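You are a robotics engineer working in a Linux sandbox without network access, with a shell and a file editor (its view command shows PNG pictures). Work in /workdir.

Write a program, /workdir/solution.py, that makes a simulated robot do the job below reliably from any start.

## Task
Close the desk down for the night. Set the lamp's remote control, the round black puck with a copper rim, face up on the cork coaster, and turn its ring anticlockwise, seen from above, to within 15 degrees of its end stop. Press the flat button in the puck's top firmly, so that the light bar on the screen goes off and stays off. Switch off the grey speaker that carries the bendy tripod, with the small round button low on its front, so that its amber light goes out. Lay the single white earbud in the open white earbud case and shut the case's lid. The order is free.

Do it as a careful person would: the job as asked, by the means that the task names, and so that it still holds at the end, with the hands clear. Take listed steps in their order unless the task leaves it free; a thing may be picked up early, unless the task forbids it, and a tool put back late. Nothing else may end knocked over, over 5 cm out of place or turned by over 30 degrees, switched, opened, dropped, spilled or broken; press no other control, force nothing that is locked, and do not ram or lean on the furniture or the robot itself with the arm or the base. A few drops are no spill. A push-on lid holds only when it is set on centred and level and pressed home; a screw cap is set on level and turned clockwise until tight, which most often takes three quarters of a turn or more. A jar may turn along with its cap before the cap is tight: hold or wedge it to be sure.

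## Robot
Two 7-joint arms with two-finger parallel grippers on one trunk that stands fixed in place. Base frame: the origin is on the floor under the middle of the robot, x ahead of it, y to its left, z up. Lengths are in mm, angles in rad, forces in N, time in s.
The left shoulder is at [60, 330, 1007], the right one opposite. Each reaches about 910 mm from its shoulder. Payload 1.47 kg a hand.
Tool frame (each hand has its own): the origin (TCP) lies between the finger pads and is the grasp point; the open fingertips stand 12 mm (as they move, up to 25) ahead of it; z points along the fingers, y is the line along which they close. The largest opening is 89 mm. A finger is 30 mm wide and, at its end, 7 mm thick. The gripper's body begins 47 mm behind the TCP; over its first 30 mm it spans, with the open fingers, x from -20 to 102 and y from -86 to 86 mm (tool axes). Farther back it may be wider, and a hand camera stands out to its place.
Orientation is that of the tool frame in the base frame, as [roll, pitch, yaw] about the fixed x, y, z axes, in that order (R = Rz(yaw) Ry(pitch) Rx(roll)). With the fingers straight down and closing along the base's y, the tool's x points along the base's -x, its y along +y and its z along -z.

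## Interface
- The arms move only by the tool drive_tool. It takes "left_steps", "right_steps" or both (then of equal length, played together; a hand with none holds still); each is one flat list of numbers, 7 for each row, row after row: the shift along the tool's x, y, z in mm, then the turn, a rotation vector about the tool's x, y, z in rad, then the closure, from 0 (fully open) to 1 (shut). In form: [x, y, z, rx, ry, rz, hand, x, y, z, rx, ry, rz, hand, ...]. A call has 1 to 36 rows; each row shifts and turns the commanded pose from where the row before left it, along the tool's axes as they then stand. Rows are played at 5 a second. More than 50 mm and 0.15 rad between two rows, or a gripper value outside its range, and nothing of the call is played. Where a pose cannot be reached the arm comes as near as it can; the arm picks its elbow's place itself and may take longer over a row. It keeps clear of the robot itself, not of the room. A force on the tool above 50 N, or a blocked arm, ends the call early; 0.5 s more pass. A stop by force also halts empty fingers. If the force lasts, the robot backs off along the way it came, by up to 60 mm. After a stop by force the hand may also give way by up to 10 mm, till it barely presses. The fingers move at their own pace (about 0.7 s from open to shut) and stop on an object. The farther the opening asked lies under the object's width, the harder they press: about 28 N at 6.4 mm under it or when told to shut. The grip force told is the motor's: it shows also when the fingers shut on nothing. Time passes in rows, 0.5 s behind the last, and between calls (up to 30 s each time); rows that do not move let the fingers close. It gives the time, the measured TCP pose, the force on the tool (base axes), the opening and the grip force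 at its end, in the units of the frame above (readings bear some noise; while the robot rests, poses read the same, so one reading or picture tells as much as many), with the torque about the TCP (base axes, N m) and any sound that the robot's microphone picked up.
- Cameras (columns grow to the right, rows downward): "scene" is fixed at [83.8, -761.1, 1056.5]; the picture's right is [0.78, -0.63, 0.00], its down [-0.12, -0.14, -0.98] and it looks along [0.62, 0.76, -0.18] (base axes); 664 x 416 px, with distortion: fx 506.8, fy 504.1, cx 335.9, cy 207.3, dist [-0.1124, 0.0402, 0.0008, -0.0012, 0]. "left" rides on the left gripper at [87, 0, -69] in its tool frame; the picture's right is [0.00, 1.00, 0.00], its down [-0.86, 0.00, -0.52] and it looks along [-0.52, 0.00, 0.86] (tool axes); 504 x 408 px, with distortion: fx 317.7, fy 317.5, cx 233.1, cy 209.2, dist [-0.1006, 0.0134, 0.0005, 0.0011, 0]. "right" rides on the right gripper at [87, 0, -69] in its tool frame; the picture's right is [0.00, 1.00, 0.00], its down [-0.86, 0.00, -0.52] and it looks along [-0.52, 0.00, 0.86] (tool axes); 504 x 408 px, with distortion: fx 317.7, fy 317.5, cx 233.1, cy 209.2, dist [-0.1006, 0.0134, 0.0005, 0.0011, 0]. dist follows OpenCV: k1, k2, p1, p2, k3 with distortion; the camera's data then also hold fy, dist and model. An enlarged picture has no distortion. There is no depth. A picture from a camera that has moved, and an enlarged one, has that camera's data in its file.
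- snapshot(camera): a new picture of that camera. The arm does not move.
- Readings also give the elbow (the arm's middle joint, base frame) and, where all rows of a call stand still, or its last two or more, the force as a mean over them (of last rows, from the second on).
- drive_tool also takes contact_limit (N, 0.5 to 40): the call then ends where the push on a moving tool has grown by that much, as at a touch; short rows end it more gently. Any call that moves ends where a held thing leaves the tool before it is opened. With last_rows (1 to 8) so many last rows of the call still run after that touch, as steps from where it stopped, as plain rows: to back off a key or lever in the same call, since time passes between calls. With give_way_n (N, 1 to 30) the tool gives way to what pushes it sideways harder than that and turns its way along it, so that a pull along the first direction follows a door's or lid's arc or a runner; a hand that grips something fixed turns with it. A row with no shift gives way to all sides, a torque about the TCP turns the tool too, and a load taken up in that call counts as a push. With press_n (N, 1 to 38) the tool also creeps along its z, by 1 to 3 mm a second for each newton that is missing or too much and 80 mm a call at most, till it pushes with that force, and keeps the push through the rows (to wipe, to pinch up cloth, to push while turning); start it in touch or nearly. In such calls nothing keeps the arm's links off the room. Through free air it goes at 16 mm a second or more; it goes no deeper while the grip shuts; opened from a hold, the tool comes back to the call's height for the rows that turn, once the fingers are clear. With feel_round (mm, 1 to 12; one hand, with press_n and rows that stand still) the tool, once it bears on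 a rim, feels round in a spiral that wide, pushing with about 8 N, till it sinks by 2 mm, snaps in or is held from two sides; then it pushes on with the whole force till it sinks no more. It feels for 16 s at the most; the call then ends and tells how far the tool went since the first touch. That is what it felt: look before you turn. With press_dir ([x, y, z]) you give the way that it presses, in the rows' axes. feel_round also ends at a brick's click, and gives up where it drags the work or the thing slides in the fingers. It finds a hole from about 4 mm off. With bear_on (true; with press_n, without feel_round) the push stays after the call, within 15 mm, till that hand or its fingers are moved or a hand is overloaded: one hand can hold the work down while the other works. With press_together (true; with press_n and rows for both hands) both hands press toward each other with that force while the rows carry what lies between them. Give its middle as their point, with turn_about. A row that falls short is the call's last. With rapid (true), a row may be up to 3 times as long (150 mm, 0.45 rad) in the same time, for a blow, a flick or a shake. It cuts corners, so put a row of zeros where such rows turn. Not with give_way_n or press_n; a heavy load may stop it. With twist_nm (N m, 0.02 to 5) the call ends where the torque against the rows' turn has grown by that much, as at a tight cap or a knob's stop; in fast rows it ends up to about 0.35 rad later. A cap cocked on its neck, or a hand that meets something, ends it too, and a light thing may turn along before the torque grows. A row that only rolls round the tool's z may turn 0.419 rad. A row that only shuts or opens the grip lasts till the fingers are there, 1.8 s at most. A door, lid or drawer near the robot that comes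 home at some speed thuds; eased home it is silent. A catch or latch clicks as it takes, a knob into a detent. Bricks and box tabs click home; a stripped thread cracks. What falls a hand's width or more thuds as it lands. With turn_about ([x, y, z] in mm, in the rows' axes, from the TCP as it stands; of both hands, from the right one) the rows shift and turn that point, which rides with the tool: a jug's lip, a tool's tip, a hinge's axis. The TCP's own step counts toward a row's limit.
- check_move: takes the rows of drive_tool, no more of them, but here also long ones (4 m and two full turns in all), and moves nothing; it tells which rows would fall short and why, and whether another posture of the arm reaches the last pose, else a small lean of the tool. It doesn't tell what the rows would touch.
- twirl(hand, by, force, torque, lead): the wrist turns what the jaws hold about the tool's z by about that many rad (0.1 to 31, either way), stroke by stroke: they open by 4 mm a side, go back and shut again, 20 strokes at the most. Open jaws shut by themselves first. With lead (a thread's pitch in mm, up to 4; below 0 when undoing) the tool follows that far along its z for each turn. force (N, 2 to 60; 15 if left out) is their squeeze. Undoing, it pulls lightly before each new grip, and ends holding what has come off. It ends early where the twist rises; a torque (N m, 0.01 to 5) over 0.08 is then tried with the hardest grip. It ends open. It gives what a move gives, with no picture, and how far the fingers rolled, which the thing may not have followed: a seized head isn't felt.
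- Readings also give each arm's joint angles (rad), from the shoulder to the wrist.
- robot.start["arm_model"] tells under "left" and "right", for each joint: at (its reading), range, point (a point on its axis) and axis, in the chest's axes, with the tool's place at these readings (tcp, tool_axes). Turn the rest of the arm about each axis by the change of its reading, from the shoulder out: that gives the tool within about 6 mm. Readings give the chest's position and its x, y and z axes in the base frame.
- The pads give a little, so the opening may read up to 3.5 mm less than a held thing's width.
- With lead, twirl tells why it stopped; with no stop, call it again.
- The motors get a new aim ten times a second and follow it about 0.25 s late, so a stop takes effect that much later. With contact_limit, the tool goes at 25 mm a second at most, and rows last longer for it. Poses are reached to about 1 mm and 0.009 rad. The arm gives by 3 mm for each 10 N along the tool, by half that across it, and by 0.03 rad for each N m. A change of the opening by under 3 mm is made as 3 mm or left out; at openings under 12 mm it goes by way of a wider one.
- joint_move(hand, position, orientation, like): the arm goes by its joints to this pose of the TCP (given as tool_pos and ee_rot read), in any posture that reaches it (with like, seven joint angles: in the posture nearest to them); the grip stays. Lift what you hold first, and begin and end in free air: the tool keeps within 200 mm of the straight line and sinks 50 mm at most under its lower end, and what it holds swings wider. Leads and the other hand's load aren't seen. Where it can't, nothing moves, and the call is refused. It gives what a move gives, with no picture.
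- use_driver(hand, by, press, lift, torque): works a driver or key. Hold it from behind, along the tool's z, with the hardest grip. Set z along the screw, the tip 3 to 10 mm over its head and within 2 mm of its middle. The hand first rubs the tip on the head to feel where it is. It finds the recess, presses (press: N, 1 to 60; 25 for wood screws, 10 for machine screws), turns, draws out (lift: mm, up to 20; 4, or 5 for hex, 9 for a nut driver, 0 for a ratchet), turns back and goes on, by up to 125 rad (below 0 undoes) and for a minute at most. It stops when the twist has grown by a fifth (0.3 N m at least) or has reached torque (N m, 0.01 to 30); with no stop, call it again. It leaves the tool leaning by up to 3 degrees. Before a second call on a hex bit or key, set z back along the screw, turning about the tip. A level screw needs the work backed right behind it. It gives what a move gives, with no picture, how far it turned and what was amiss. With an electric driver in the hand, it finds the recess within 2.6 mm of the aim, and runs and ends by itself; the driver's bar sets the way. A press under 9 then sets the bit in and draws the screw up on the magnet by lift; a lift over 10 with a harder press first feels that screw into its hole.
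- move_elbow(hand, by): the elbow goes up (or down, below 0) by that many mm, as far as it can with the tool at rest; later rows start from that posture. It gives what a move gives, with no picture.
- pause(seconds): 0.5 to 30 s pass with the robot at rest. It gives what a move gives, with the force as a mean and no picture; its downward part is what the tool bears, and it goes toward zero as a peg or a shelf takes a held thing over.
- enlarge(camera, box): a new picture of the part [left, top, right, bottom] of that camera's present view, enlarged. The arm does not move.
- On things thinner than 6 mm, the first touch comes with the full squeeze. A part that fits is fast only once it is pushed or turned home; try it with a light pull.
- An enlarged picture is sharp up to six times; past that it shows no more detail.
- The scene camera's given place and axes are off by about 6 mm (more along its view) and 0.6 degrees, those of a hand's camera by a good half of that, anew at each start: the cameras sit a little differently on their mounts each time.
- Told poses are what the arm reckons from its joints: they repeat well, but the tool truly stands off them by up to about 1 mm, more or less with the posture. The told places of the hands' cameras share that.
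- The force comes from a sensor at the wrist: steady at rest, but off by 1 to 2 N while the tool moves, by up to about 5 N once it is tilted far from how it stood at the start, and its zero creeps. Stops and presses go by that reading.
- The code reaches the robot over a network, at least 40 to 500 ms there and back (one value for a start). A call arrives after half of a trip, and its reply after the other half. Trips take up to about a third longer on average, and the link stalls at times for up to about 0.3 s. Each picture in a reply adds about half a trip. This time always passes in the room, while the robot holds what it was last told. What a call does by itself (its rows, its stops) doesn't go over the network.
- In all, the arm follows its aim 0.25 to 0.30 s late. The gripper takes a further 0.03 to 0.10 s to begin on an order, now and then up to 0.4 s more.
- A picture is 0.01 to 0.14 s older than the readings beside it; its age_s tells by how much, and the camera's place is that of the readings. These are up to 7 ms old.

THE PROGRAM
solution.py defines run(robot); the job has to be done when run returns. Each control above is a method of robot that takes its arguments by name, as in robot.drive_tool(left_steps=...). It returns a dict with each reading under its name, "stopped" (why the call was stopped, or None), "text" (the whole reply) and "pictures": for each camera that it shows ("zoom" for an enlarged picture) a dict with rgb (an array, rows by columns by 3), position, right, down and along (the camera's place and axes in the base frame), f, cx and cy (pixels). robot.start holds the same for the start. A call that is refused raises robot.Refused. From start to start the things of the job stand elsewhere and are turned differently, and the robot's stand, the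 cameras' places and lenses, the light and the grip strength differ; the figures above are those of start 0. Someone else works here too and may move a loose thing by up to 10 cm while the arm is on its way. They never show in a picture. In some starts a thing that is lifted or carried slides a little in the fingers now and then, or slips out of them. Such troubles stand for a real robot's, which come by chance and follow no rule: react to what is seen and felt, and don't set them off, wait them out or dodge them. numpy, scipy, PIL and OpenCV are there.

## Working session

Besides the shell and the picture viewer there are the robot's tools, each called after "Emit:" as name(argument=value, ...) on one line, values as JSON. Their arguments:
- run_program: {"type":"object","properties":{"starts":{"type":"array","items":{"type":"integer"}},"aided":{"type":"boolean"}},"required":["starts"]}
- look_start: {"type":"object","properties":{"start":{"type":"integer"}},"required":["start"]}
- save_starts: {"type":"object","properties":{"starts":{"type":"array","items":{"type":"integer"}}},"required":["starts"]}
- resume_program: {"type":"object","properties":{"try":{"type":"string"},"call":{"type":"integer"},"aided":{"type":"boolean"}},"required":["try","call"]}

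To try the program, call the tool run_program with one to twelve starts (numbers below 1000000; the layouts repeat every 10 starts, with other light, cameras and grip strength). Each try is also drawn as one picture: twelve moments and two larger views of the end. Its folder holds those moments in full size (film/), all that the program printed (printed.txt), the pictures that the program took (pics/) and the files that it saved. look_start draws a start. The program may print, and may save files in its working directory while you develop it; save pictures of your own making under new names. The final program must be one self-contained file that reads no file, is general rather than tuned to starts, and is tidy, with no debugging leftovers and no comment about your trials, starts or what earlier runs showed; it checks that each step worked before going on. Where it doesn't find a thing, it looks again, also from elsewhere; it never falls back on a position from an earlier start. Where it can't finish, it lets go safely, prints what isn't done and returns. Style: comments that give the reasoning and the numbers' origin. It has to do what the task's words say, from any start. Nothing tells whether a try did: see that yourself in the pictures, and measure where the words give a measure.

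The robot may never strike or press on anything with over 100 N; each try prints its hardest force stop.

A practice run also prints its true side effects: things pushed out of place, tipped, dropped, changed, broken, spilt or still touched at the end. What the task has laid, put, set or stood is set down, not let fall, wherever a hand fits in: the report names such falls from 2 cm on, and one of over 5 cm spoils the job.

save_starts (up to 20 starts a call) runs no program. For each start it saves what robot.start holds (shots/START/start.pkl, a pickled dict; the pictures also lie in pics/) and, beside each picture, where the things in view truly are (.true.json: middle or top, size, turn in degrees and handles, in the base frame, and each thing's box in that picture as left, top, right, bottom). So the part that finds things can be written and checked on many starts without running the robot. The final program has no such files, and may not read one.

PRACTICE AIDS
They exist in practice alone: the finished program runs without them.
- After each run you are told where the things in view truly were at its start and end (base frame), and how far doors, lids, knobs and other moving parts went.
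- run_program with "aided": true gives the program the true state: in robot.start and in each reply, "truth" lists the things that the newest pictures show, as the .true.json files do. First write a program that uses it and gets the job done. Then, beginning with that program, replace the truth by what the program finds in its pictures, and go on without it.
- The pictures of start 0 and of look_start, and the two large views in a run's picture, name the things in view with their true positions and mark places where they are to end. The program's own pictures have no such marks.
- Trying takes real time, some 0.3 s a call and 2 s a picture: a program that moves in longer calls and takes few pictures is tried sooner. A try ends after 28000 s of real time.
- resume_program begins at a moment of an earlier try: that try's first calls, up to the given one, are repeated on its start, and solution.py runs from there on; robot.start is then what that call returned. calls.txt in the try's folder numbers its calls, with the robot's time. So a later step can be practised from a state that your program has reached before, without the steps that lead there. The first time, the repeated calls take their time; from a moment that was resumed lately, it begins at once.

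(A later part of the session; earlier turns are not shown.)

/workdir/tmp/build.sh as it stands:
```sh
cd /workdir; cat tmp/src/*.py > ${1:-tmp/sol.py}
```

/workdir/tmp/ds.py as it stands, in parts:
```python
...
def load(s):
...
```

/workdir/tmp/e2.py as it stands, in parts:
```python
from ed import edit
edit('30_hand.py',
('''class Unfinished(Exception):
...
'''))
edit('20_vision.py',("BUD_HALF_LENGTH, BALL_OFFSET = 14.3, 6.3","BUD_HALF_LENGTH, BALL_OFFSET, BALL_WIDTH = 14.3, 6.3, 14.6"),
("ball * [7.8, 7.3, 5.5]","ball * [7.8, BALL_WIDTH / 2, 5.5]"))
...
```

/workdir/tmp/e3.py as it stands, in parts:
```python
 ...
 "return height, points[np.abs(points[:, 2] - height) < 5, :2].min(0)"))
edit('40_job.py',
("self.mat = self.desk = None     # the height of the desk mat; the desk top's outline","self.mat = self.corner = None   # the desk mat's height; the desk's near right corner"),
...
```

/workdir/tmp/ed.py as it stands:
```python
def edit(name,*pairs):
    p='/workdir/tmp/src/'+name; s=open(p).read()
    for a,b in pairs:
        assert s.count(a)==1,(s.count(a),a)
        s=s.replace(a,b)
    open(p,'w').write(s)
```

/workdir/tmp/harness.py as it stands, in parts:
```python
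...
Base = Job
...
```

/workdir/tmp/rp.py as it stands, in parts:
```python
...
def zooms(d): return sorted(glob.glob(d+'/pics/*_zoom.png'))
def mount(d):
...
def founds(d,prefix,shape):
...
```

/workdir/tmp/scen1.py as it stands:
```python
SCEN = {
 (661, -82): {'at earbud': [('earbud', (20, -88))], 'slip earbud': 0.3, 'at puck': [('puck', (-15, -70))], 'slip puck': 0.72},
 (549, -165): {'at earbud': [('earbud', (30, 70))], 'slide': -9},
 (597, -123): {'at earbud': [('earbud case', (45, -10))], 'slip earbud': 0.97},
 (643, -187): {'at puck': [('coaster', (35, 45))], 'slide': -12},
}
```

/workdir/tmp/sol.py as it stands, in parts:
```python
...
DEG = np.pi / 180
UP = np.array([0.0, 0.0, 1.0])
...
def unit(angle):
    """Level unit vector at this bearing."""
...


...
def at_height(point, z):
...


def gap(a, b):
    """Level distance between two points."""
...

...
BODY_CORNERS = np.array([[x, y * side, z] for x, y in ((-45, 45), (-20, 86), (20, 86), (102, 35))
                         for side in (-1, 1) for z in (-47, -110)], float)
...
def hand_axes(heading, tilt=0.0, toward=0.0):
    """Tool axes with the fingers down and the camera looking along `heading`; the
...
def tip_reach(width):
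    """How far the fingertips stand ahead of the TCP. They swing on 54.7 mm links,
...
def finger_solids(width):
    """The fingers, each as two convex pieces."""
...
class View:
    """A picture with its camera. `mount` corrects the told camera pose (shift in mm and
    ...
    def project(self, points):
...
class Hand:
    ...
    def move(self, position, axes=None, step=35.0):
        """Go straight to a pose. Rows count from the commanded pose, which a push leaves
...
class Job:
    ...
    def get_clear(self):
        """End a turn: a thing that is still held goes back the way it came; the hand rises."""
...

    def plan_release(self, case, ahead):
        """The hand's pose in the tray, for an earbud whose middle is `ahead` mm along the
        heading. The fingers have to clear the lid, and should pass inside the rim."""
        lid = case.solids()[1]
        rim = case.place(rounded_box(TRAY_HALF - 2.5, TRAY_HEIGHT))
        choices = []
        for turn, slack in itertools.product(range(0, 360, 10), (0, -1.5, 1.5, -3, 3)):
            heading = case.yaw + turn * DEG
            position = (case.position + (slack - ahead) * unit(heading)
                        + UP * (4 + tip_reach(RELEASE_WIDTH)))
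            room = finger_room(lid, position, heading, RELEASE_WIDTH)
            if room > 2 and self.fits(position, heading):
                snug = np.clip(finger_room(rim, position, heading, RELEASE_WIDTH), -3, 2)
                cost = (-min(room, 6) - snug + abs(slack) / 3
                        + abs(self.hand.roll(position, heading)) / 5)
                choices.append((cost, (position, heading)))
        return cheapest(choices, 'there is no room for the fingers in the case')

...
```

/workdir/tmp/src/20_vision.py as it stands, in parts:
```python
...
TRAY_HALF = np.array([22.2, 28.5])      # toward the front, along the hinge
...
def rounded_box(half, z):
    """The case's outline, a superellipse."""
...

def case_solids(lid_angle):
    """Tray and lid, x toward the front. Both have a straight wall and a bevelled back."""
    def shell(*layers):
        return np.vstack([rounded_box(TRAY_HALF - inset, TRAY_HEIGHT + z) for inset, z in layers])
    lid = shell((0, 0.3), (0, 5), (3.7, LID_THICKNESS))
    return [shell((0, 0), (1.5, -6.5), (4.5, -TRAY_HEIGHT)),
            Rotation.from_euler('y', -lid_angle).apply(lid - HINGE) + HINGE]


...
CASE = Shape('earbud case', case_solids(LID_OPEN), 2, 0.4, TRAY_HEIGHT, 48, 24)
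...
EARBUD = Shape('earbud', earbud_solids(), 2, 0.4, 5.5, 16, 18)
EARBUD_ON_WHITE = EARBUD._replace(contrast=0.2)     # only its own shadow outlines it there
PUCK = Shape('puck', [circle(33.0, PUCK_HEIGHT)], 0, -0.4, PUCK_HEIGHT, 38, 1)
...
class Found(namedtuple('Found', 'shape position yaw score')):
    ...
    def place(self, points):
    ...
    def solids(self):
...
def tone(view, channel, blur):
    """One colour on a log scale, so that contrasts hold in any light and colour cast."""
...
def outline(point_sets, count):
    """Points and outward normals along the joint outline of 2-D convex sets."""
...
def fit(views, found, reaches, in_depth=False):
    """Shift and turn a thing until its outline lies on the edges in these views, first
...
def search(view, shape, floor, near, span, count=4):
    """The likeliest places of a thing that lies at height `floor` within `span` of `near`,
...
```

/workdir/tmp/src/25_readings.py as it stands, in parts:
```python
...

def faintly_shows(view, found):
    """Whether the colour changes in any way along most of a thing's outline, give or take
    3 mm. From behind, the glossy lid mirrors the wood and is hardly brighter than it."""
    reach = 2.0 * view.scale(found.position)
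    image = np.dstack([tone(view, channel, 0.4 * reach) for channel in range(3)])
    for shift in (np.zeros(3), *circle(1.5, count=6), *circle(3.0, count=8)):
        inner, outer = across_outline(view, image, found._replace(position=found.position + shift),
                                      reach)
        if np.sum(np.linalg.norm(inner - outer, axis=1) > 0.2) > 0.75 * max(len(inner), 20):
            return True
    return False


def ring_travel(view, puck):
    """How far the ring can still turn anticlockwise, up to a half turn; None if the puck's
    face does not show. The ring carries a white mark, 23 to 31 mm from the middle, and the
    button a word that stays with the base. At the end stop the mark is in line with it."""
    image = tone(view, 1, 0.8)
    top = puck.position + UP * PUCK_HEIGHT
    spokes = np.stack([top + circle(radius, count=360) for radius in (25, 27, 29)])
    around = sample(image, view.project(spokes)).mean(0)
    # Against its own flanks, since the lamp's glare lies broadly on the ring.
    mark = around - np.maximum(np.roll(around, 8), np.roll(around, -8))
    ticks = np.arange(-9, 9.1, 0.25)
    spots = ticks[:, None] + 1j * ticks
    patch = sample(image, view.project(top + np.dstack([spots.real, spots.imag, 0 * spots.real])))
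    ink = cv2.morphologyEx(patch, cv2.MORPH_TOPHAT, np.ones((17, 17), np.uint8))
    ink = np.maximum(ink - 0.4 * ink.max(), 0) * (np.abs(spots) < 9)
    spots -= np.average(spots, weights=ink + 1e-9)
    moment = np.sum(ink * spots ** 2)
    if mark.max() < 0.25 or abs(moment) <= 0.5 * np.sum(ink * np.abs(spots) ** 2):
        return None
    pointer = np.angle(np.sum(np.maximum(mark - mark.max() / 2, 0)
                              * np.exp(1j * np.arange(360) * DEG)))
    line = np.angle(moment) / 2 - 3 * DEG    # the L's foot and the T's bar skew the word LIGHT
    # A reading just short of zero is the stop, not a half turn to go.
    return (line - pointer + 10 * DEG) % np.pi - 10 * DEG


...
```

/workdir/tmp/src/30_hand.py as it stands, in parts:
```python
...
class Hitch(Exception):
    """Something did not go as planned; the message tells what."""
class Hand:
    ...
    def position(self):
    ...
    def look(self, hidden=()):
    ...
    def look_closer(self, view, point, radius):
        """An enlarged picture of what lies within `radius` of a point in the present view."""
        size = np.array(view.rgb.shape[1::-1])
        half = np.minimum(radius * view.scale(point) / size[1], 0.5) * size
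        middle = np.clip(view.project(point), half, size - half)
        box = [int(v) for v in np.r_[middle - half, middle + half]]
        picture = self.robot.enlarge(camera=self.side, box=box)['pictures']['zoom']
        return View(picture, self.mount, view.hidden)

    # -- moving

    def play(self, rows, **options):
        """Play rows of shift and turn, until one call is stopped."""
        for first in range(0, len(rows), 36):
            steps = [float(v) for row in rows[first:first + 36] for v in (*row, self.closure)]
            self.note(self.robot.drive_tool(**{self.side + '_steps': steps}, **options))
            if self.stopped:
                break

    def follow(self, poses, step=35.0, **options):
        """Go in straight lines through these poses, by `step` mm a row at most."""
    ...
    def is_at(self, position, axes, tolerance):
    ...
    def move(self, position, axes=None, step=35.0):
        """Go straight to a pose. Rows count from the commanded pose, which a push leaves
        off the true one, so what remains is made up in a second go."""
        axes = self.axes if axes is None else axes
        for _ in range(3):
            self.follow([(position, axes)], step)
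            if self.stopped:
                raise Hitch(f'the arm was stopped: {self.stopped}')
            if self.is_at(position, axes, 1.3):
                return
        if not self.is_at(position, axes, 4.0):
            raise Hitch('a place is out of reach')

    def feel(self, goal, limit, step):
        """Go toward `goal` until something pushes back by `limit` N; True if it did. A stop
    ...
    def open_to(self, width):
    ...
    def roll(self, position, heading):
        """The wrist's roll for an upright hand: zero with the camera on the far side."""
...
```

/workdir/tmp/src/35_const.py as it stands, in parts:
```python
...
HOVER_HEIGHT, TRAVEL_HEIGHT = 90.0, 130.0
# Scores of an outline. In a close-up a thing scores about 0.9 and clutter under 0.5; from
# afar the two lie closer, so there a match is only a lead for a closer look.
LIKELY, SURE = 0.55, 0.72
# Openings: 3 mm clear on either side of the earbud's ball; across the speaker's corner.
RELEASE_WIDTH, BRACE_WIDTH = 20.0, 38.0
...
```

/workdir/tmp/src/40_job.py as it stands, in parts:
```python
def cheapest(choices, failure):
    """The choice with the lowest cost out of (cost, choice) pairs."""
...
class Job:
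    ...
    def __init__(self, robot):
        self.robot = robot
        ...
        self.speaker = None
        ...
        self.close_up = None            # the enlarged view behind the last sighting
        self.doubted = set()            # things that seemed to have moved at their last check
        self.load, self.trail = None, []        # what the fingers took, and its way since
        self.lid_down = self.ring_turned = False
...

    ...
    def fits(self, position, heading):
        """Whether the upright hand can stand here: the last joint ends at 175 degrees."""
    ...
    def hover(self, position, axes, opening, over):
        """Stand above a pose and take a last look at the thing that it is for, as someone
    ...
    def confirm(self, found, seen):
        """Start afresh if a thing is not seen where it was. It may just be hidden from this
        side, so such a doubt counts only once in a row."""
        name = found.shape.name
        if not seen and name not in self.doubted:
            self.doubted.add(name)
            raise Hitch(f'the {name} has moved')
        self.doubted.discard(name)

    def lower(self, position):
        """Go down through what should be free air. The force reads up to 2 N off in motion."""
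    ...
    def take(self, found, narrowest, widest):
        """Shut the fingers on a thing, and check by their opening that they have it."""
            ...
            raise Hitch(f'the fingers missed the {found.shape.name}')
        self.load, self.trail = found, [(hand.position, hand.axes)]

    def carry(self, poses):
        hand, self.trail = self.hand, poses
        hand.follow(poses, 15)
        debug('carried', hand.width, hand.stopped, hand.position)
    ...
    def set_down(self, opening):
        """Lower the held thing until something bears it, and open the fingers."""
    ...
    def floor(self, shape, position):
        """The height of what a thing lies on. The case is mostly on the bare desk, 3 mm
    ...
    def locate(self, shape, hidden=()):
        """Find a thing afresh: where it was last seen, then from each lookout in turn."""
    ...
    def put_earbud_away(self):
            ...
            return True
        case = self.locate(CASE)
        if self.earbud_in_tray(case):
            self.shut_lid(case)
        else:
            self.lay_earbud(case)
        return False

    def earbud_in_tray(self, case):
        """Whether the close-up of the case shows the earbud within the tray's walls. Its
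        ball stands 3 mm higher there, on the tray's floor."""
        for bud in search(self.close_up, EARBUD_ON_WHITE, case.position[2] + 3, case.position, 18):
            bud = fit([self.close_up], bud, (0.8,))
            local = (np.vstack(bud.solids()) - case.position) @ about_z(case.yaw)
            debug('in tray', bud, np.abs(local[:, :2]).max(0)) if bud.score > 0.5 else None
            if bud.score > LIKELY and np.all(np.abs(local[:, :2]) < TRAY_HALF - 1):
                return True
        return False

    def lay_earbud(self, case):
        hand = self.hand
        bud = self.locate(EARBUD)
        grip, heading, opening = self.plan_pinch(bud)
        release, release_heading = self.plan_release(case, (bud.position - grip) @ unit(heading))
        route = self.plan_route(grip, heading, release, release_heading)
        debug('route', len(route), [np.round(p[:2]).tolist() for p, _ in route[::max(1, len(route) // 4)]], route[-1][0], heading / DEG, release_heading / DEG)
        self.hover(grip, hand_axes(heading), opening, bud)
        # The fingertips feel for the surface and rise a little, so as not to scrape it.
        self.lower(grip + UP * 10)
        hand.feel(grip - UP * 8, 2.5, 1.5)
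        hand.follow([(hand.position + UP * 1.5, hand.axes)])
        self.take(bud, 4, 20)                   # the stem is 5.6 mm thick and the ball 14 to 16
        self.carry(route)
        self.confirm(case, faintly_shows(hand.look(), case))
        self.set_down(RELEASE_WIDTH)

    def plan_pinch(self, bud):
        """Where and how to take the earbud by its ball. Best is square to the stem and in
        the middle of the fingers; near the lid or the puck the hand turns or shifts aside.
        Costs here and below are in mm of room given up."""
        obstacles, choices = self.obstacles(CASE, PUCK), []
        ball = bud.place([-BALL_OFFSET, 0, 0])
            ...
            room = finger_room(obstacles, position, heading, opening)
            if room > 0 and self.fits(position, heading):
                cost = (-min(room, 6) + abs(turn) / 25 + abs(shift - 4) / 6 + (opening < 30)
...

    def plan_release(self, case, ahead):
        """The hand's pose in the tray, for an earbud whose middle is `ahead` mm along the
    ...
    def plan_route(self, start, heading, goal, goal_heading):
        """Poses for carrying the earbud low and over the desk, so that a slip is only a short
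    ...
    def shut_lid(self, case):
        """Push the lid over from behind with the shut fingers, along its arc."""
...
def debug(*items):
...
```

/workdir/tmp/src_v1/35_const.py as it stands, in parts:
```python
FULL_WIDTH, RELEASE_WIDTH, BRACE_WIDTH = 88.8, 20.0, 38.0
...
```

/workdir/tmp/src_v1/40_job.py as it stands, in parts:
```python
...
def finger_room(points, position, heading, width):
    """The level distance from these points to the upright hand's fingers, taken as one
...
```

View /workdir/tmp/m.png

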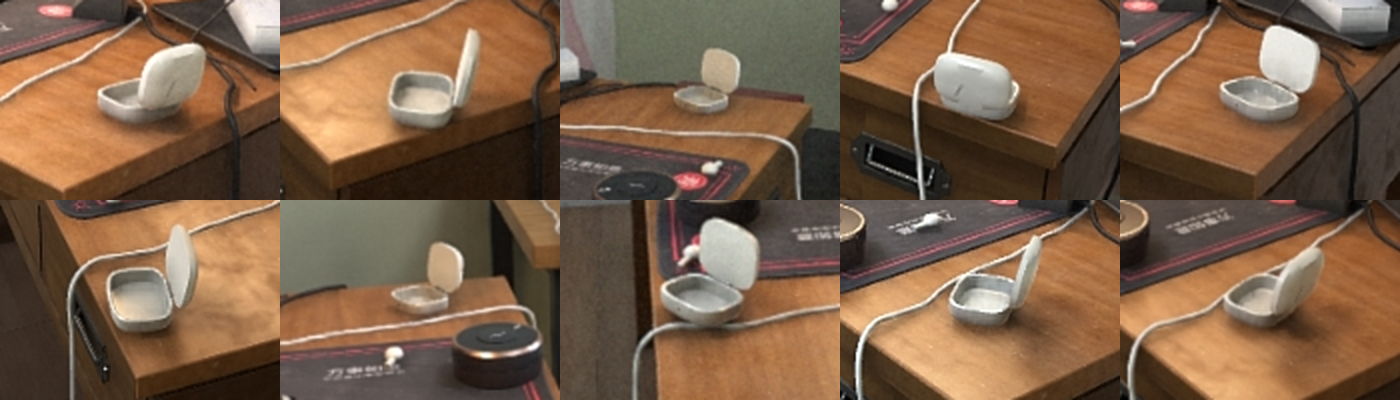

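```bash
cd /workdir/tmp && cp -r src src_v2 && python3 - <<'E'
from ed import edit
s=open('src/25_readings.py').read()
a=s.index('def faintly_shows'); b=s.index('def ring_travel')
s=s[:a]+'''def stands_still(before, now, found):
    """Whether a thing stands where it did in an earlier view of the same fixed camera. Its
    edges then run the same ways, whatever a shadow does to its brightness. A thing that is
    mostly hidden gets the benefit of the doubt."""
    area = np.zeros_like(now.free)
    cv2.fillConvexPoly(area, cv2.convexHull(np.int32(now.project(np.vstack(found.solids())))), 1)
    seen = area * before.free * now.free > 0
    old, new = (np.dstack(np.gradient(tone(view, found.shape.channel, 0.8)))[seen].ravel()
                for view in (before, now))
    debug('stands still', seen.sum() / area.sum(), old @ new / (np.linalg.norm(old) * np.linalg.norm(new) + 1e-9))
    return (seen.sum() < area.sum() / 4
            or old @ new > 0.6 * np.linalg.norm(old) * np.linalg.norm(new))


'''+s[b:]
open('src/25_readings.py','w').write(s)

edit('30_hand.py',
('''        return View(picture, self.mount, view.hidden)
''','''        return View(picture, self.mount, view.hidden)

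    def look_past(self):
        """The scene camera's view with this hand masked out, by a margin for that camera's
        stated error: 6 mm, and 0.6 degrees at nearly a metre."""
        picture = self.robot.snapshot(camera='scene')['pictures']['scene']
        margin = 12 * np.vstack([np.eye(3), -np.eye(3)])
        parts = (*finger_solids(self.width), BODY_CORNERS)
        return View(picture, hidden=[np.vstack(self.position + part @ self.axes.T + margin[:, None])
                                     for part in parts])
'''),
('''        for _ in range(3):
            self.follow([(position, axes)], step)
            if self.stopped:
                raise Hitch(f'the arm was stopped: {self.stopped}')
            if self.is_at(position, axes, 1.3):
                return
''','''        for _ in range(3):
            if self.is_at(position, axes, 1.3):
                return
            self.follow([(position, axes)], step)
            if self.stopped:
                raise Hitch(f'the arm was stopped: {self.stopped}')
'''))
edit('35_const.py',
('''# Scores of an outline. In a close-up a thing scores about 0.9 and clutter under 0.5; from
# afar the two lie closer, so there a match is only a lead for a closer look.
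LIKELY, SURE = 0.55, 0.72''','''# Scores of an outline. In a close-up a thing scores 0.7 to 0.95 and clutter hardly over a half;
# from afar the two lie closer, so there a match is only a lead for a closer look.
LIKELY, SURE = 0.55, 0.65'''))
edit('40_job.py',
('''        self.doubted = set()            # things that seemed to have moved at their last check
''','''        self.doubted = {}               # the place from which a thing last seemed to have moved
'''),
('''        """Start afresh if a thing is not seen where it was. It may just be hidden from this
        side, so such a doubt counts only once in a row."""
        name = found.shape.name
        if not seen and name not in self.doubted:
            self.doubted.add(name)
            raise Hitch(f'the {name} has moved')
        self.doubted.discard(name)
''','''        """Start afresh if a thing is not seen where it was. It may just be hidden from this
        side, so such a doubt counts only once for one place."""
        name = found.shape.name
        if not seen and (name not in self.doubted or gap(self.doubted[name], found.position) > 3):
            self.doubted[name] = found.position
            raise Hitch(f'the {name} has moved')
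'''),
('''        self.load, self.trail = found, [(hand.position, hand.axes)]

    def carry(self, poses):
        hand, self.trail = self.hand, poses
''','''        self.load, self.trail = found, [(hand.position + UP * 10, hand.axes)]

    def carry(self, poses):
        hand, self.trail = self.hand, self.trail + poses
'''))
s=open('src/40_job.py').read()
a=s.index('        case = self.locate(CASE)\n'); b=s.index('    def plan_pinch')
s=s[:a]+'''        case = self.locate(CASE)
        bud = self.earbud_at_tray(case)
        # The tray's wall is 2.5 mm thick. The stem, which would jam the lid, has to clear it.
        if bud and tray_room(case, bud.solids()[0]) > 1 and tray_room(case, bud.solids()[1]) > 3.5:
            self.shut_lid(case)
        else:
            self.lay_earbud(case, bud)
        return False

    def earbud_at_tray(self, case):
        """The earbud, if the close-up of the case shows it in the tray or on the rim. Its ball
        stands 3 mm higher there, on the tray's floor."""
        leads = search(self.close_up, EARBUD_ON_WHITE, case.position[2] + 3, case.position, 18)
        buds = [fit([self.close_up], lead, (0.8,)) for lead in leads]
        debug('in tray', *[x for bud in buds if bud.score > 0.45 for x in (bud, *[tray_room(case, s) for s in bud.solids()])])
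        return max((b for b in buds if b.score > LIKELY and tray_room(case, [b.position]) > 0),
                   key=lambda bud: bud.score, default=None)

    def lay_earbud(self, case, bud):
        hand, before = self.hand, self.hand.look_past()
        bud = bud or self.locate(EARBUD)
        try:
            grip, heading, opening = self.plan_pinch(bud)
        except Hitch:
            self.sweep_clear(bud)
            return
        release, release_heading = self.plan_release(case, (bud.position - grip) @ unit(heading))
        route = self.plan_route(grip, heading, release, release_heading)
        debug('route', len(route), [np.round(p[:2]).tolist() for p, _ in route[::max(1, len(route) // 4)]], route[-1][0], heading / DEG, release_heading / DEG)
        self.hover(grip, hand_axes(heading), opening, bud)
        # The fingertips feel for the surface and rise a little, so as not to scrape it.
        self.lower(grip + UP * 10)
        hand.feel(grip - UP * 8, 2.5, 1.5)
        hand.follow([(hand.position + UP * 1.5, hand.axes)])
        self.take(bud, 4, 20)                   # the stem is 5.6 mm thick and the ball 14 to 16
        self.carry(route[:1])
        # The case may have been moved meanwhile, even into the way. So it is checked before
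        # setting off, and again before the fingers come near it and hide it.
        near = sum(gap(position, release) > 60 for position, _ in route)
        for part in filter(None, (route[1:near], route[near:])):
            self.confirm(case, stands_still(before, hand.look_past(), case))
            self.carry(part)
        self.set_down(RELEASE_WIDTH)

    def sweep_clear(self, bud):
        """Push an earbud that lies too near the case or the puck into the open, with the flat
        side of the shut fingers. They start 5 mm behind it and 3 mm over the surface."""
        obstacles, choices = self.obstacles(CASE, PUCK), []
        for way, turn, aside in itertools.product(range(0, 360, 15), (-90, 90), (0, -9, 9)):
            ahead, heading = unit(way * DEG), (way + turn) * DEG
            rear = ((np.vstack(bud.solids()) - bud.position) @ ahead).min() - 7
            touch = bud.position + rear * ahead + aside * unit(heading) + UP * (3 + tip_reach(0))
            path = np.linspace(touch - 5 * ahead, touch + 35 * ahead, 6)
            if all(self.fits(p, heading) and finger_room(obstacles, p, heading, 0) > 1.5
                   for p in path):
                goal = (bud.position + 35 * ahead)[:2]
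                room = min(*np.linalg.norm(obstacles[:, :2] - goal, axis=1), *(goal - self.corner))
                cost = -room + abs(aside) / 3 + abs(self.hand.roll(touch, heading))
                choices.append((cost, (path, hand_axes(heading))))
        path, axes = cheapest(choices, 'the earbud cannot be got at')
        debug('sweep', path[0], path[-1])
        self.hover(path[0], axes, FULL_WIDTH, bud)
        self.hand.open_to(0)
        self.lower(path[0])
        self.hand.feel(path[-1], 4, 4)

'''+s[b:]
s=s.replace('if room > 0 and self.fits(position, heading):','if room > 1.5 and self.fits(position, heading):')
open('src/40_job.py','w').write(s)
edit('20_vision.py',
('''def case_solids(lid_angle):''','''def tray_room(case, points):
    """How far these points stay within the outline of a case's tray."""
    rim = np.float32(case.place(rounded_box(TRAY_HALF, 0))[:, :2])
    return min(cv2.pointPolygonTest(rim, (float(x), float(y)), True) for x, y, _ in points)


def case_solids(lid_angle):'''))
E
sh build.sh; cd /workdir/tmp; cat > t20.py <<'E'
from rp import *
import sys
sol.debug=lambda *a:None
for d in sorted(glob.glob('../runs/016_*')+glob.glob('../runs/018_*')):
    m=mount(d); cs=founds(d,'inspect',CASE); zs=zooms(d)
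    print(d)
    done=set()
    for c in cs:
        if c.score<0.65: continue
        best=None
        for z in zs:
            if z in done: continue
            v=view(z,m)
            p=v.project(c.position+UP*13.5)
            if np.hypot(p[0]-v.rgb.shape[1]/2,p[1]-v.rgb.shape[0]/2)<40:
                f=fit([v],c,(0.8,))
                if f.score>0.65 and gap(f.position,c.position)<1.5: best=(z,v,f); break
        if not best: continue
        z,v,f=best; done.add(z)
        for span in (18,30):
            buds=[fit([v],l,(0.8,)) for l in search(v,EARBUD_ON_WHITE,f.position[2]+3,f.position,span)]
            buds.sort(key=lambda b:-b.score)
            print('   ',os.path.basename(z)[:3],span,' | '.join(f's={b.score:.2f} mid={tray_room(f,[b.position]):.1f} ball={tray_room(f,b.solids()[0]):.1f} stem={tray_room(f,b.solids()[1]):.1f}' for b in buds[:2]))
E
python3 t20.py
```

```text
../runs/016_start1014
    031 18 s=0.32 mid=14.6 ball=7.3 stem=8.5 | s=0.29 mid=-2.5 ball=-12.8 stem=-5.9
    031 30 s=0.42 mid=4.3 ball=-1.8 stem=-2.9 | s=0.41 mid=0.0 ball=-11.3 stem=-3.4
    065 18 s=0.85 mid=20.4 ball=9.9 stem=6.0 | s=0.39 mid=3.8 ball=-1.8 stem=-3.8
    065 30 s=0.85 mid=20.4 ball=9.9 stem=6.0 | s=0.48 mid=-8.8 ball=-19.7 stem=-12.2
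../runs/016_start23456
    032 18 s=0.39 mid=4.4 ball=-1.8 stem=-2.9 | s=0.36 mid=13.5 ball=7.6 stem=4.6
    032 30 s=0.54 mid=-1.0 ball=-11.6 stem=-4.4 | s=0.52 mid=-1.5 ball=-11.9 stem=-4.9
    065 18 s=0.91 mid=20.8 ball=9.5 stem=6.5 | s=0.36 mid=11.1 ball=-1.7 stem=7.8
    065 30 s=0.91 mid=20.8 ball=9.5 stem=6.5 | s=0.56 mid=-0.9 ball=-11.6 stem=-4.4
../runs/016_start300452
    031 18 s=0.42 mid=4.3 ball=-1.9 stem=-2.4 | s=0.35 mid=15.6 ball=4.2 stem=8.7
    031 30 s=0.42 mid=-1.1 ball=-12.2 stem=-4.5 | s=0.42 mid=4.3 ball=-1.9 stem=-2.4
    066 18 s=0.88 mid=20.5 ball=9.8 stem=6.1 | s=0.44 mid=4.4 ball=-1.8 stem=-2.6
    066 30 s=0.88 mid=20.5 ball=9.8 stem=6.1 | s=0.44 mid=4.4 ball=-1.8 stem=-2.6
../runs/016_start4107
    032 18 s=0.54 mid=-11.2 ball=-12.7 stem=-25.8 | s=0.45 mid=4.0 ball=-2.2 stem=-3.8
    032 30 s=0.54 mid=-11.3 ball=-12.8 stem=-25.8 | s=0.53 mid=-0.4 ball=-9.7 stem=-3.6
    065 18 s=0.87 mid=19.4 ball=5.3 stem=10.6 | s=0.46 mid=3.5 ball=-2.8 stem=-4.0
    065 30 s=0.87 mid=19.4 ball=5.3 stem=10.6 | s=0.57 mid=-10.1 ball=-11.6 stem=-24.7
../runs/016_start523000
    033 18 s=0.34 mid=15.8 ball=5.3 stem=8.2 | s=0.27 mid=5.5 ball=-0.5 stem=-2.0
    033 30 s=0.47 mid=4.7 ball=-1.8 stem=-2.0 | s=0.45 mid=0.2 ball=-11.0 stem=-3.2
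    064 18 s=0.82 mid=20.5 ball=9.8 stem=6.1 | s=0.38 mid=10.8 ball=-1.7 stem=7.5
    064 30 s=0.82 mid=20.5 ball=9.8 stem=6.1 | s=0.49 mid=4.5 ball=-1.8 stem=-2.2
../runs/016_start68233
    031 18 s=0.32 mid=19.4 ball=6.2 stem=12.1 | s=0.32 mid=4.3 ball=-2.0 stem=-4.2
    031 30 s=0.56 mid=-0.2 ball=-9.2 stem=-3.3 | s=0.43 mid=4.0 ball=-2.1 stem=-3.2
    061 18 s=0.87 mid=20.0 ball=10.3 stem=5.7 | s=0.36 mid=4.1 ball=-2.0 stem=-4.2
    061 30 s=0.87 mid=20.0 ball=10.3 stem=5.7 | s=0.56 mid=-0.4 ball=-9.4 stem=-3.6
../runs/016_start7771
    030 18 s=0.36 mid=-1.9 ball=-11.0 stem=-5.2 | s=0.33 mid=13.5 ball=7.5 stem=7.3
    030 30 s=0.45 mid=-1.7 ball=-11.5 stem=-5.1 | s=0.41 mid=-1.3 ball=-11.4 stem=-4.6
    060 18 s=0.77 mid=20.4 ball=9.9 stem=6.1 | s=0.46 mid=-8.6 ball=-19.5 stem=-12.0
    060 30 s=0.77 mid=20.4 ball=9.9 stem=6.1 | s=0.46 mid=-0.6 ball=-11.4 stem=-4.0
    070 18 s=0.77 mid=20.3 ball=10.0 stem=6.0 | s=0.41 mid=4.0 ball=-1.9 stem=-3.1
    070 30 s=0.77 mid=20.3 ball=10.0 stem=6.0 | s=0.45 mid=-0.4 ball=-11.2 stem=-3.8
../runs/016_start845215
    032 18 s=0.35 mid=13.9 ball=7.9 stem=7.4 | s=0.30 mid=7.6 ball=-1.7 stem=4.5
    032 30 s=0.49 mid=-0.7 ball=-11.5 stem=-4.1 | s=0.42 mid=-12.4 ball=-19.3 stem=-18.8
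    063 18 s=0.86 mid=22.1 ball=8.1 stem=7.8 | s=0.36 mid=8.2 ball=-1.6 stem=5.0
    063 30 s=0.86 mid=22.1 ball=8.1 stem=7.8 | s=0.51 mid=0.4 ball=-8.6 stem=-3.1
    072 18 s=0.86 mid=22.1 ball=8.2 stem=7.8 | s=0.36 mid=8.2 ball=-1.7 stem=4.9
    072 30 s=0.86 mid=22.1 ball=8.2 stem=7.8 | s=0.49 mid=-0.1 ball=-9.6 stem=-3.3
../runs/016_start91209
    030 18 s=0.41 mid=-1.3 ball=-12.4 stem=-4.7 | s=0.35 mid=12.6 ball=7.4 stem=4.6
    030 30 s=0.47 mid=-9.0 ball=-20.2 stem=-12.5 | s=0.35 mid=-6.7 ball=-9.9 stem=-20.1
    061 18 s=0.80 mid=19.9 ball=10.4 stem=5.5 | s=0.48 mid=4.4 ball=-9.7 stem=2.2
    061 30 s=0.80 mid=19.9 ball=10.4 stem=5.5 | s=0.48 mid=4.4 ball=-9.7 stem=2.2
../runs/016_start999998
    031 18 s=0.49 mid=-2.0 ball=-11.5 stem=-5.3 | s=0.38 mid=13.5 ball=7.7 stem=6.5
    031 30 s=0.49 mid=-2.0 ball=-11.8 stem=-5.3 | s=0.48 mid=-0.1 ball=-11.0 stem=-3.4
    063 18 s=0.79 mid=18.9 ball=11.4 stem=4.5 | s=0.40 mid=3.6 ball=-1.9 stem=-4.4
    063 30 s=0.79 mid=18.9 ball=11.4 stem=4.5 | s=0.50 mid=0.0 ball=-10.8 stem=-3.3
../runs/018_start42
    033 18 s=0.44 mid=4.0 ball=-2.2 stem=-2.6 | s=0.33 mid=15.3 ball=5.6 stem=8.5
    033 30 s=0.49 mid=-0.6 ball=-12.0 stem=-4.1 | s=0.44 mid=4.0 ball=-2.2 stem=-2.6
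    067 18 s=0.45 mid=4.1 ball=-2.1 stem=-2.6 | s=0.41 mid=0.5 ball=-10.1 stem=-2.8
    067 30 s=0.48 mid=-0.8 ball=-12.2 stem=-4.3 | s=0.45 mid=4.1 ball=-2.1 stem=-2.6
    098 18 s=0.46 mid=4.1 ball=-2.1 stem=-2.6 | s=0.37 mid=-0.5 ball=-9.3 stem=-3.7
    098 30 s=0.49 mid=-0.8 ball=-12.2 stem=-4.2 | s=0.46 mid=4.1 ball=-2.1 stem=-2.6
    130 18 s=0.85 mid=19.9 ball=10.4 stem=5.5 | s=0.37 mid=4.3 ball=-2.2 stem=-3.7
    130 30 s=0.85 mid=19.9 ball=10.4 stem=5.5 | s=0.48 mid=-0.8 ball=-12.1 stem=-4.2
../runs/018_start43
    036 18 s=0.35 mid=-0.2 ball=-11.7 stem=-3.6 | s=0.32 mid=4.1 ball=-2.3 stem=-4.3
    036 30 s=0.49 mid=-0.4 ball=-9.8 stem=-3.6 | s=0.43 mid=4.1 ball=-2.2 stem=-3.3
    076 18 s=0.44 mid=3.2 ball=-2.8 stem=-3.8 | s=0.42 mid=1.9 ball=-6.8 stem=-1.2
    076 30 s=0.47 mid=-0.9 ball=-10.3 stem=-4.2 | s=0.44 mid=3.2 ball=-2.8 stem=-4.1
    084 18 s=0.43 mid=4.0 ball=-2.1 stem=-2.8 | s=0.37 mid=14.7 ball=6.6 stem=6.7
    084 30 s=0.56 mid=-1.7 ball=-11.7 stem=-5.1 | s=0.46 mid=4.6 ball=-2.0 stem=-2.9
    102 18 s=0.38 mid=4.0 ball=-2.2 stem=-3.5 | s=0.37 mid=14.6 ball=7.0 stem=6.4
    102 30 s=0.55 mid=-1.4 ball=-11.2 stem=-4.8 | s=0.45 mid=4.5 ball=-2.0 stem=-3.3
    116 18 s=0.44 mid=1.9 ball=-6.9 stem=-1.1 | s=0.42 mid=2.9 ball=-3.1 stem=-4.0
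    116 30 s=0.46 mid=-0.9 ball=-10.3 stem=-4.2 | s=0.45 mid=3.1 ball=-2.8 stem=-4.2
    124 18 s=0.39 mid=3.9 ball=-2.2 stem=-3.4 | s=0.37 mid=14.4 ball=7.3 stem=6.3
    124 30 s=0.54 mid=-1.2 ball=-10.9 stem=-4.6 | s=0.45 mid=4.7 ball=-2.0 stem=-3.1
    140 18 s=0.37 mid=14.6 ball=7.1 stem=6.6 | s=0.36 mid=3.4 ball=-2.2 stem=-3.8
    140 30 s=0.55 mid=-1.2 ball=-10.9 stem=-4.5 | s=0.46 mid=4.4 ball=-1.9 stem=-2.9
    153 18 s=0.37 mid=5.1 ball=-0.8 stem=-3.5 | s=0.34 mid=3.1 ball=-3.2 stem=-4.5
    153 30 s=0.47 mid=-0.9 ball=-10.3 stem=-4.2 | s=0.44 mid=3.1 ball=-2.9 stem=-4.1
    161 18 s=0.47 mid=4.3 ball=-1.9 stem=-3.1 | s=0.37 mid=14.6 ball=6.5 stem=6.7
    161 30 s=0.55 mid=-1.3 ball=-11.0 stem=-4.6 | s=0.47 mid=4.4 ball=-1.9 stem=-2.9
    176 18 s=0.47 mid=4.5 ball=-2.0 stem=-2.9 | s=0.37 mid=14.7 ball=6.6 stem=6.6
    176 30 s=0.54 mid=-1.2 ball=-10.9 stem=-4.6 | s=0.46 mid=4.7 ball=-1.9 stem=-2.9
    189 18 s=0.44 mid=3.1 ball=-2.8 stem=-3.9 | s=0.42 mid=1.9 ball=-7.0 stem=-1.3
    189 30 s=0.46 mid=-0.9 ball=-10.2 stem=-4.2 | s=0.44 mid=3.2 ball=-2.8 stem=-3.9
    196 18 s=0.47 mid=4.6 ball=-1.8 stem=-3.1 | s=0.37 mid=14.6 ball=6.4 stem=6.8
    196 30 s=0.52 mid=-0.8 ball=-10.1 stem=-4.1 | s=0.47 mid=4.6 ball=-1.8 stem=-2.9
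    212 18 s=0.40 mid=4.1 ball=-2.1 stem=-3.2 | s=0.37 mid=14.6 ball=6.7 stem=6.6
    212 30 s=0.56 mid=-1.3 ball=-11.0 stem=-4.6 | s=0.46 mid=4.4 ball=-1.8 stem=-2.9
    225 18 s=0.43 mid=2.0 ball=-6.8 stem=-1.1 | s=0.36 mid=3.2 ball=-3.1 stem=-4.3
    225 30 s=0.47 mid=-0.9 ball=-10.3 stem=-4.2 | s=0.44 mid=3.2 ball=-2.8 stem=-4.0
    232 18 s=0.47 mid=4.1 ball=-1.9 stem=-2.9 | s=0.37 mid=14.7 ball=6.3 stem=6.8
    232 30 s=0.52 mid=-0.9 ball=-10.2 stem=-4.2 | s=0.47 mid=4.4 ball=-1.9 stem=-2.8
    251 18 s=0.47 mid=4.3 ball=-2.0 stem=-3.0 | s=0.38 mid=14.5 ball=4.6 stem=8.2
    251 30 s=0.55 mid=-1.1 ball=-10.9 stem=-4.5 | s=0.47 mid=4.4 ball=-1.9 stem=-3.0
    265 18 s=0.45 mid=3.2 ball=-2.8 stem=-3.9 | s=0.42 mid=1.9 ball=-6.6 stem=-1.2
    265 30 s=0.46 mid=-0.8 ball=-10.2 stem=-4.1 | s=0.45 mid=3.2 ball=-2.8 stem=-3.9
    272 18 s=0.48 mid=4.5 ball=-1.9 stem=-2.9 | s=0.37 mid=14.5 ball=7.1 stem=6.5
    272 30 s=0.57 mid=-1.7 ball=-11.6 stem=-5.1 | s=0.48 mid=4.6 ball=-1.9 stem=-2.9
    293 18 s=0.41 mid=4.0 ball=-2.2 stem=-2.8 | s=0.37 mid=14.6 ball=7.1 stem=6.5
    293 30 s=0.54 mid=-1.3 ball=-10.9 stem=-4.6 | s=0.46 mid=4.5 ball=-2.0 stem=-2.8
    304 18 s=0.42 mid=2.9 ball=-3.0 stem=-4.1 | s=0.37 mid=4.9 ball=-0.9 stem=-3.4
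    304 30 s=0.47 mid=0.9 ball=-10.6 stem=-2.5 | s=0.46 mid=-1.0 ball=-10.4 stem=-4.3
    312 18 s=0.47 mid=4.6 ball=-1.9 stem=-3.0 | s=0.37 mid=14.6 ball=6.6 stem=6.6
    312 30 s=0.55 mid=-1.3 ball=-11.0 stem=-4.6 | s=0.46 mid=4.5 ball=-1.9 stem=-3.1
    328 18 s=0.47 mid=4.5 ball=-1.9 stem=-2.9 | s=0.37 mid=14.5 ball=7.3 stem=6.4
    328 30 s=0.56 mid=-1.8 ball=-11.6 stem=-5.1 | s=0.47 mid=4.5 ball=-1.9 stem=-2.9
    339 18 s=0.41 mid=2.0 ball=-6.5 stem=-1.2 | s=0.34 mid=3.3 ball=-3.1 stem=-4.3
    339 30 s=0.47 mid=-0.8 ball=-10.1 stem=-4.1 | s=0.45 mid=3.1 ball=-2.8 stem=-4.2
    347 18 s=0.47 mid=4.3 ball=-1.9 stem=-3.0 | s=0.37 mid=14.4 ball=4.8 stem=8.2
    347 30 s=0.56 mid=-1.2 ball=-11.0 stem=-4.6 | s=0.47 mid=4.3 ball=-2.0 stem=-3.1
    365 18 s=0.44 mid=4.0 ball=-2.0 stem=-2.8 | s=0.37 mid=14.7 ball=6.9 stem=6.7
    365 30 s=0.56 mid=-1.3 ball=-11.1 stem=-4.7 | s=0.46 mid=4.4 ball=-1.9 stem=-3.4
../runs/018_start46
    034 18 s=0.40 mid=4.4 ball=-2.0 stem=-2.5 | s=0.36 mid=13.8 ball=8.0 stem=5.1
    034 30 s=0.54 mid=-1.1 ball=-12.0 stem=-4.6 | s=0.53 mid=-1.4 ball=-11.5 stem=-4.8
    067 18 s=0.67 mid=13.2 ball=11.3 stem=-0.9 | s=0.41 mid=20.6 ball=8.3 stem=13.4
    067 30 s=0.67 mid=13.2 ball=11.3 stem=-0.9 | s=0.56 mid=-1.2 ball=-11.8 stem=-4.7
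    138 18 s=0.74 mid=15.1 ball=13.1 stem=1.0 | s=0.44 mid=4.2 ball=-1.9 stem=-2.6
    138 30 s=0.74 mid=15.1 ball=13.1 stem=1.0 | s=0.54 mid=-1.1 ball=-11.7 stem=-4.5
../runs/018_start49
    029 18 s=0.41 mid=0.2 ball=-10.9 stem=-3.2 | s=0.35 mid=12.5 ball=7.0 stem=5.0
    029 30 s=0.46 mid=-15.7 ball=-20.1 stem=-26.6 | s=0.45 mid=0.4 ball=-9.5 stem=-2.8
    060 18 s=0.41 mid=0.0 ball=-10.9 stem=-3.7 | s=0.34 mid=15.0 ball=6.6 stem=6.1
    060 30 s=0.48 mid=-8.5 ball=-19.4 stem=-11.9 | s=0.43 mid=-0.2 ball=-10.3 stem=-3.5
    096 18 s=0.80 mid=20.2 ball=10.1 stem=5.8 | s=0.49 mid=4.2 ball=-9.9 stem=2.1
    096 30 s=0.80 mid=20.2 ball=10.1 stem=5.8 | s=0.49 mid=4.2 ball=-9.9 stem=2.1
```

```bash
cd /workdir && python3 - <<'E'
import json,numpy as np,pickle
for s in range(10):
    t=json.load(open(f'shots/{s}/pics/000_scene.true.json'))
    t=t if isinstance(t,list) else t.get('things',t)
    st=pickle.load(open(f'shots/{s}/start.pkl','rb'))
    sh=np.array(st['chest position'])+np.array(st['chest axes']).T@np.array(st['arm_model']['right']['point'][0])
    out=[]
    for x in t:
        if x['name'] in('earbud case','earbud') or 'coaster' in x['name'] or x['name'].endswith('remote') or 'puck' in x['name']:
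            c=x.get('centre') or x.get('top'); out.append(f"{x['name']} {c[:2]} {np.hypot(c[0]-sh[0],c[1]-sh[1]):.0f}")
    print(s,sh.round(),out)
E
```

```text
0 [  60. -330. 1007.] ['coaster [570.0, 20.0] 618', 'earbud [533.0, -199.0] 491', 'earbud case [628.0, -354.0] 569']
1 [  60. -330. 1007.] ['coaster [670.0, 20.0] 703', 'earbud [646.0, -176.0] 606', 'earbud case [690.0, -373.0] 632']
2 [  60. -330. 1007.] ['coaster [670.0, 20.0] 703', 'earbud [637.0, -194.0] 593', 'earbud case [712.0, -351.0] 652']
3 [  60. -330. 1007.] ['coaster [620.0, 20.0] 660', 'earbud [658.0, -205.0] 611', 'earbud case [569.0, -330.0] 509']
4 [  60. -330. 1007.] ['coaster [670.0, -30.0] 680', 'earbud [732.0, -262.0] 675', 'earbud case [696.0, -407.0] 641']
5 [  60. -330. 1007.] ['coaster [620.0, 20.0] 660', 'earbud [601.0, -208.0] 555', 'earbud case [576.0, -337.0] 516']
6 [  60. -330. 1007.] ['coaster [670.0, -30.0] 680', 'earbud [726.0, -228.0] 674', 'earbud case [694.0, -369.0] 635']
7 [  60. -330. 1007.] ['coaster [570.0, 20.0] 619', 'earbud [530.0, -199.0] 488', 'earbud case [535.0, -265.0] 479']
8 [  60. -330. 1007.] ['coaster [547.0, -14.0] 581', 'earbud [643.0, -177.0] 603', 'earbud case [593.0, -304.0] 534']
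9 [  60. -330. 1007.] ['coaster [570.0, 20.0] 618', 'earbud [535.0, -57.0] 548', 'earbud case [601.0, -301.0] 542']
```

```bash
cd /workdir/tmp && python3 - <<'E'
from ed import edit
edit('40_job.py',
('''        # The tray's wall is 2.5 mm thick. The stem, which would jam the lid, has to clear it.
        if bud and tray_room(case, bud.solids()[0]) > 1 and tray_room(case, bud.solids()[1]) > 3.5:
''','''        # A stem that rests on the tray's 2.5 mm wall would jam the lid.
        if bud and tray_room(case, bud.solids()[0]) > 1 and tray_room(case, bud.solids()[1]) > 3:
'''),
('''        """The earbud, if the close-up of the case shows it in the tray or on the rim. Its ball
        stands 3 mm higher there, on the tray's floor."""
''','''        """The earbud, if the close-up of the case shows its middle well inside the rim, which
        itself looks much like a stem. The tray's floor is 3 mm thick."""
'''),
('tray_room(case, [b.position]) > 0)','tray_room(case, [b.position]) > 6)'))
s=open('harness.py').read()
a=s.index('    def carry(self, poses):'); b=s.index('    def plan_release')
s=s[:a]+'''    def carry(self, poses):
        key = 'slip ' + self.load.shape.name
        if key not in self.todo:
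            return Base.carry(self, poses)
        hand, share, follow = self.hand, self.todo[key], self.hand.follow
        if key == 'slip earbud':
            # share: distance from the case's middle at which it is let go
            hits = [k for k, (p, _) in enumerate(poses) if gap(p, self.known[CASE.name].position) < share]
            if not hits:
                return Base.carry(self, poses)
        del self.todo[key]

        def dropping(poses, *a, **k):
            hand.follow = follow
            if key == 'slip puck':
                poses = [poses[0], (poses[0][0] + share * (poses[1][0] - poses[0][0]), poses[1][1])]
            else:
                poses = poses[:hits[0] + 1]
            follow(poses, *a, **k)
            debug('>>> slip', hand.position)
            hand.open_to(hand.width + 10); hand.open_to(0); hand.stopped = 'left the tool'
        hand.follow = dropping
        Base.carry(self, poses)

    def lay_earbud(self, case, bud):
        if 'park' in self.todo:
            # lay it parallel to the wall that faces the given bearing (case frame), then push it up to the wall
            side, clear = self.todo.pop('park'); hand = self.hand
            out = unit(case.yaw + side * DEG); half = TRAY_HALF[1] if side % 180 else TRAY_HALF[0]
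            bud = self.locate(EARBUD); grip, h, o = self.plan_pinch(bud)
            goal = case.position + out * (half + 30) + UP * 25
            gh = min((case.yaw + (side + t) * DEG for t in (90, -90)), key=lambda x: abs(hand.roll(goal, x)))
            Base.hover(self, grip, hand_axes(h), o, bud)
            self.lower(grip + UP * 10); hand.feel(grip - UP * 8, 2.5, 1.5); hand.follow([(hand.position + UP * 1.5, hand.axes)])
            self.take(bud, 4, 20)
            Base.carry(self, self.plan_route(grip, h, goal, gh)); self.set_down(24)
            self.get_clear(); hand.open_to(0)
            p = case.position + out * (half + 30 + 20) + UP * (tip_reach(0) + 5)
            hand.move(at_height(p, hand.position[2])); self.lower(p)
            hand.feel(p - out * (50 - 7 - 14.6 - clear), 4, 2); hand.follow([(hand.position + out * 5, hand.axes)])
            self.known[EARBUD.name] = bud._replace(position=at_height(goal, bud.position[2]))
            debug('>>> parked')
            return
        Base.lay_earbud(self, case, bud)

'''+s[b:]
open('harness.py','w').write(s)
open('scen2.py','w').write('''

SCEN = {
 (597, -123): {'at earbud': [('earbud case', (45, -10))], 'slip earbud': 30},
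 (643, -187): {'slide': -12},
 (549, -165): {'park': (0, 2)},
 (661, -82): {'at earbud': [('earbud case', (-50, 55))], 'slide': 9},
}
''')
E
sh build.sh; cd ..; cat tmp/sol.py tmp/harness.py tmp/scen2.py > solution.py; python3 -c "import ast;ast.parse(open('solution.py').read())"; python3 - <<'E'
import json
for s in range(10):
    t=json.load(open(f'/workdir/shots/{s}/pics/000_scene.true.json'))
    t=t if isinstance(t,list) else t.get('things',t)
    print(s,[(x['name'],x.get('centre'),x.get('yaw')) for x in t if x['name'] in ('earbud case','earbud case lid') or 'remote' in x['name'] and 'button' not in x['name'] and 'ring' not in x['name']])
E
```

```text
0 [('earbud case', [628.0, -354.0, 767.0], 173.0), ('earbud case lid', [624.0, -386.0, 795.0], None)]
1 [('earbud case', [690.0, -373.0, 767.0], -131.0), ('earbud case lid', [715.0, -394.0, 795.0], None)]
2 [('earbud case', [712.0, -351.0, 767.0], 152.0), ('earbud case lid', [697.0, -380.0, 795.0], None)]
3 [('earbud case', [569.0, -330.0, 767.0], 99.0), ('earbud case lid', [537.0, -335.0, 795.0], None)]
4 [('earbud case', [696.0, -407.0, 767.0], -113.0), ('earbud case lid', [726.0, -420.0, 795.0], None)]
5 [('earbud case', [576.0, -337.0, 767.0], -101.0), ('earbud case lid', [608.0, -343.0, 795.0], None)]
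6 [('earbud case', [694.0, -369.0, 767.0], 114.0), ('earbud case lid', [664.0, -383.0, 795.0], None)]
7 [('earbud case', [535.0, -265.0, 770.0], -50.0), ('earbud case lid', [560.0, -243.0, 795.0], None)]
8 [('earbud case', [593.0, -304.0, 767.0], -147.0), ('earbud case lid', [611.0, -331.0, 795.0], None)]
9 [('earbud case', [601.0, -301.0, 767.0], -166.0), ('earbud case lid', [609.0, -333.0, 795.0], None)]
```

```bash
cd /workdir && sed -i "s/'park': (0, 2)/'park': (-90, 2)/" tmp/scen2.py && cat tmp/sol.py tmp/harness.py tmp/scen2.py > solution.py
```

```text
(no output)
```

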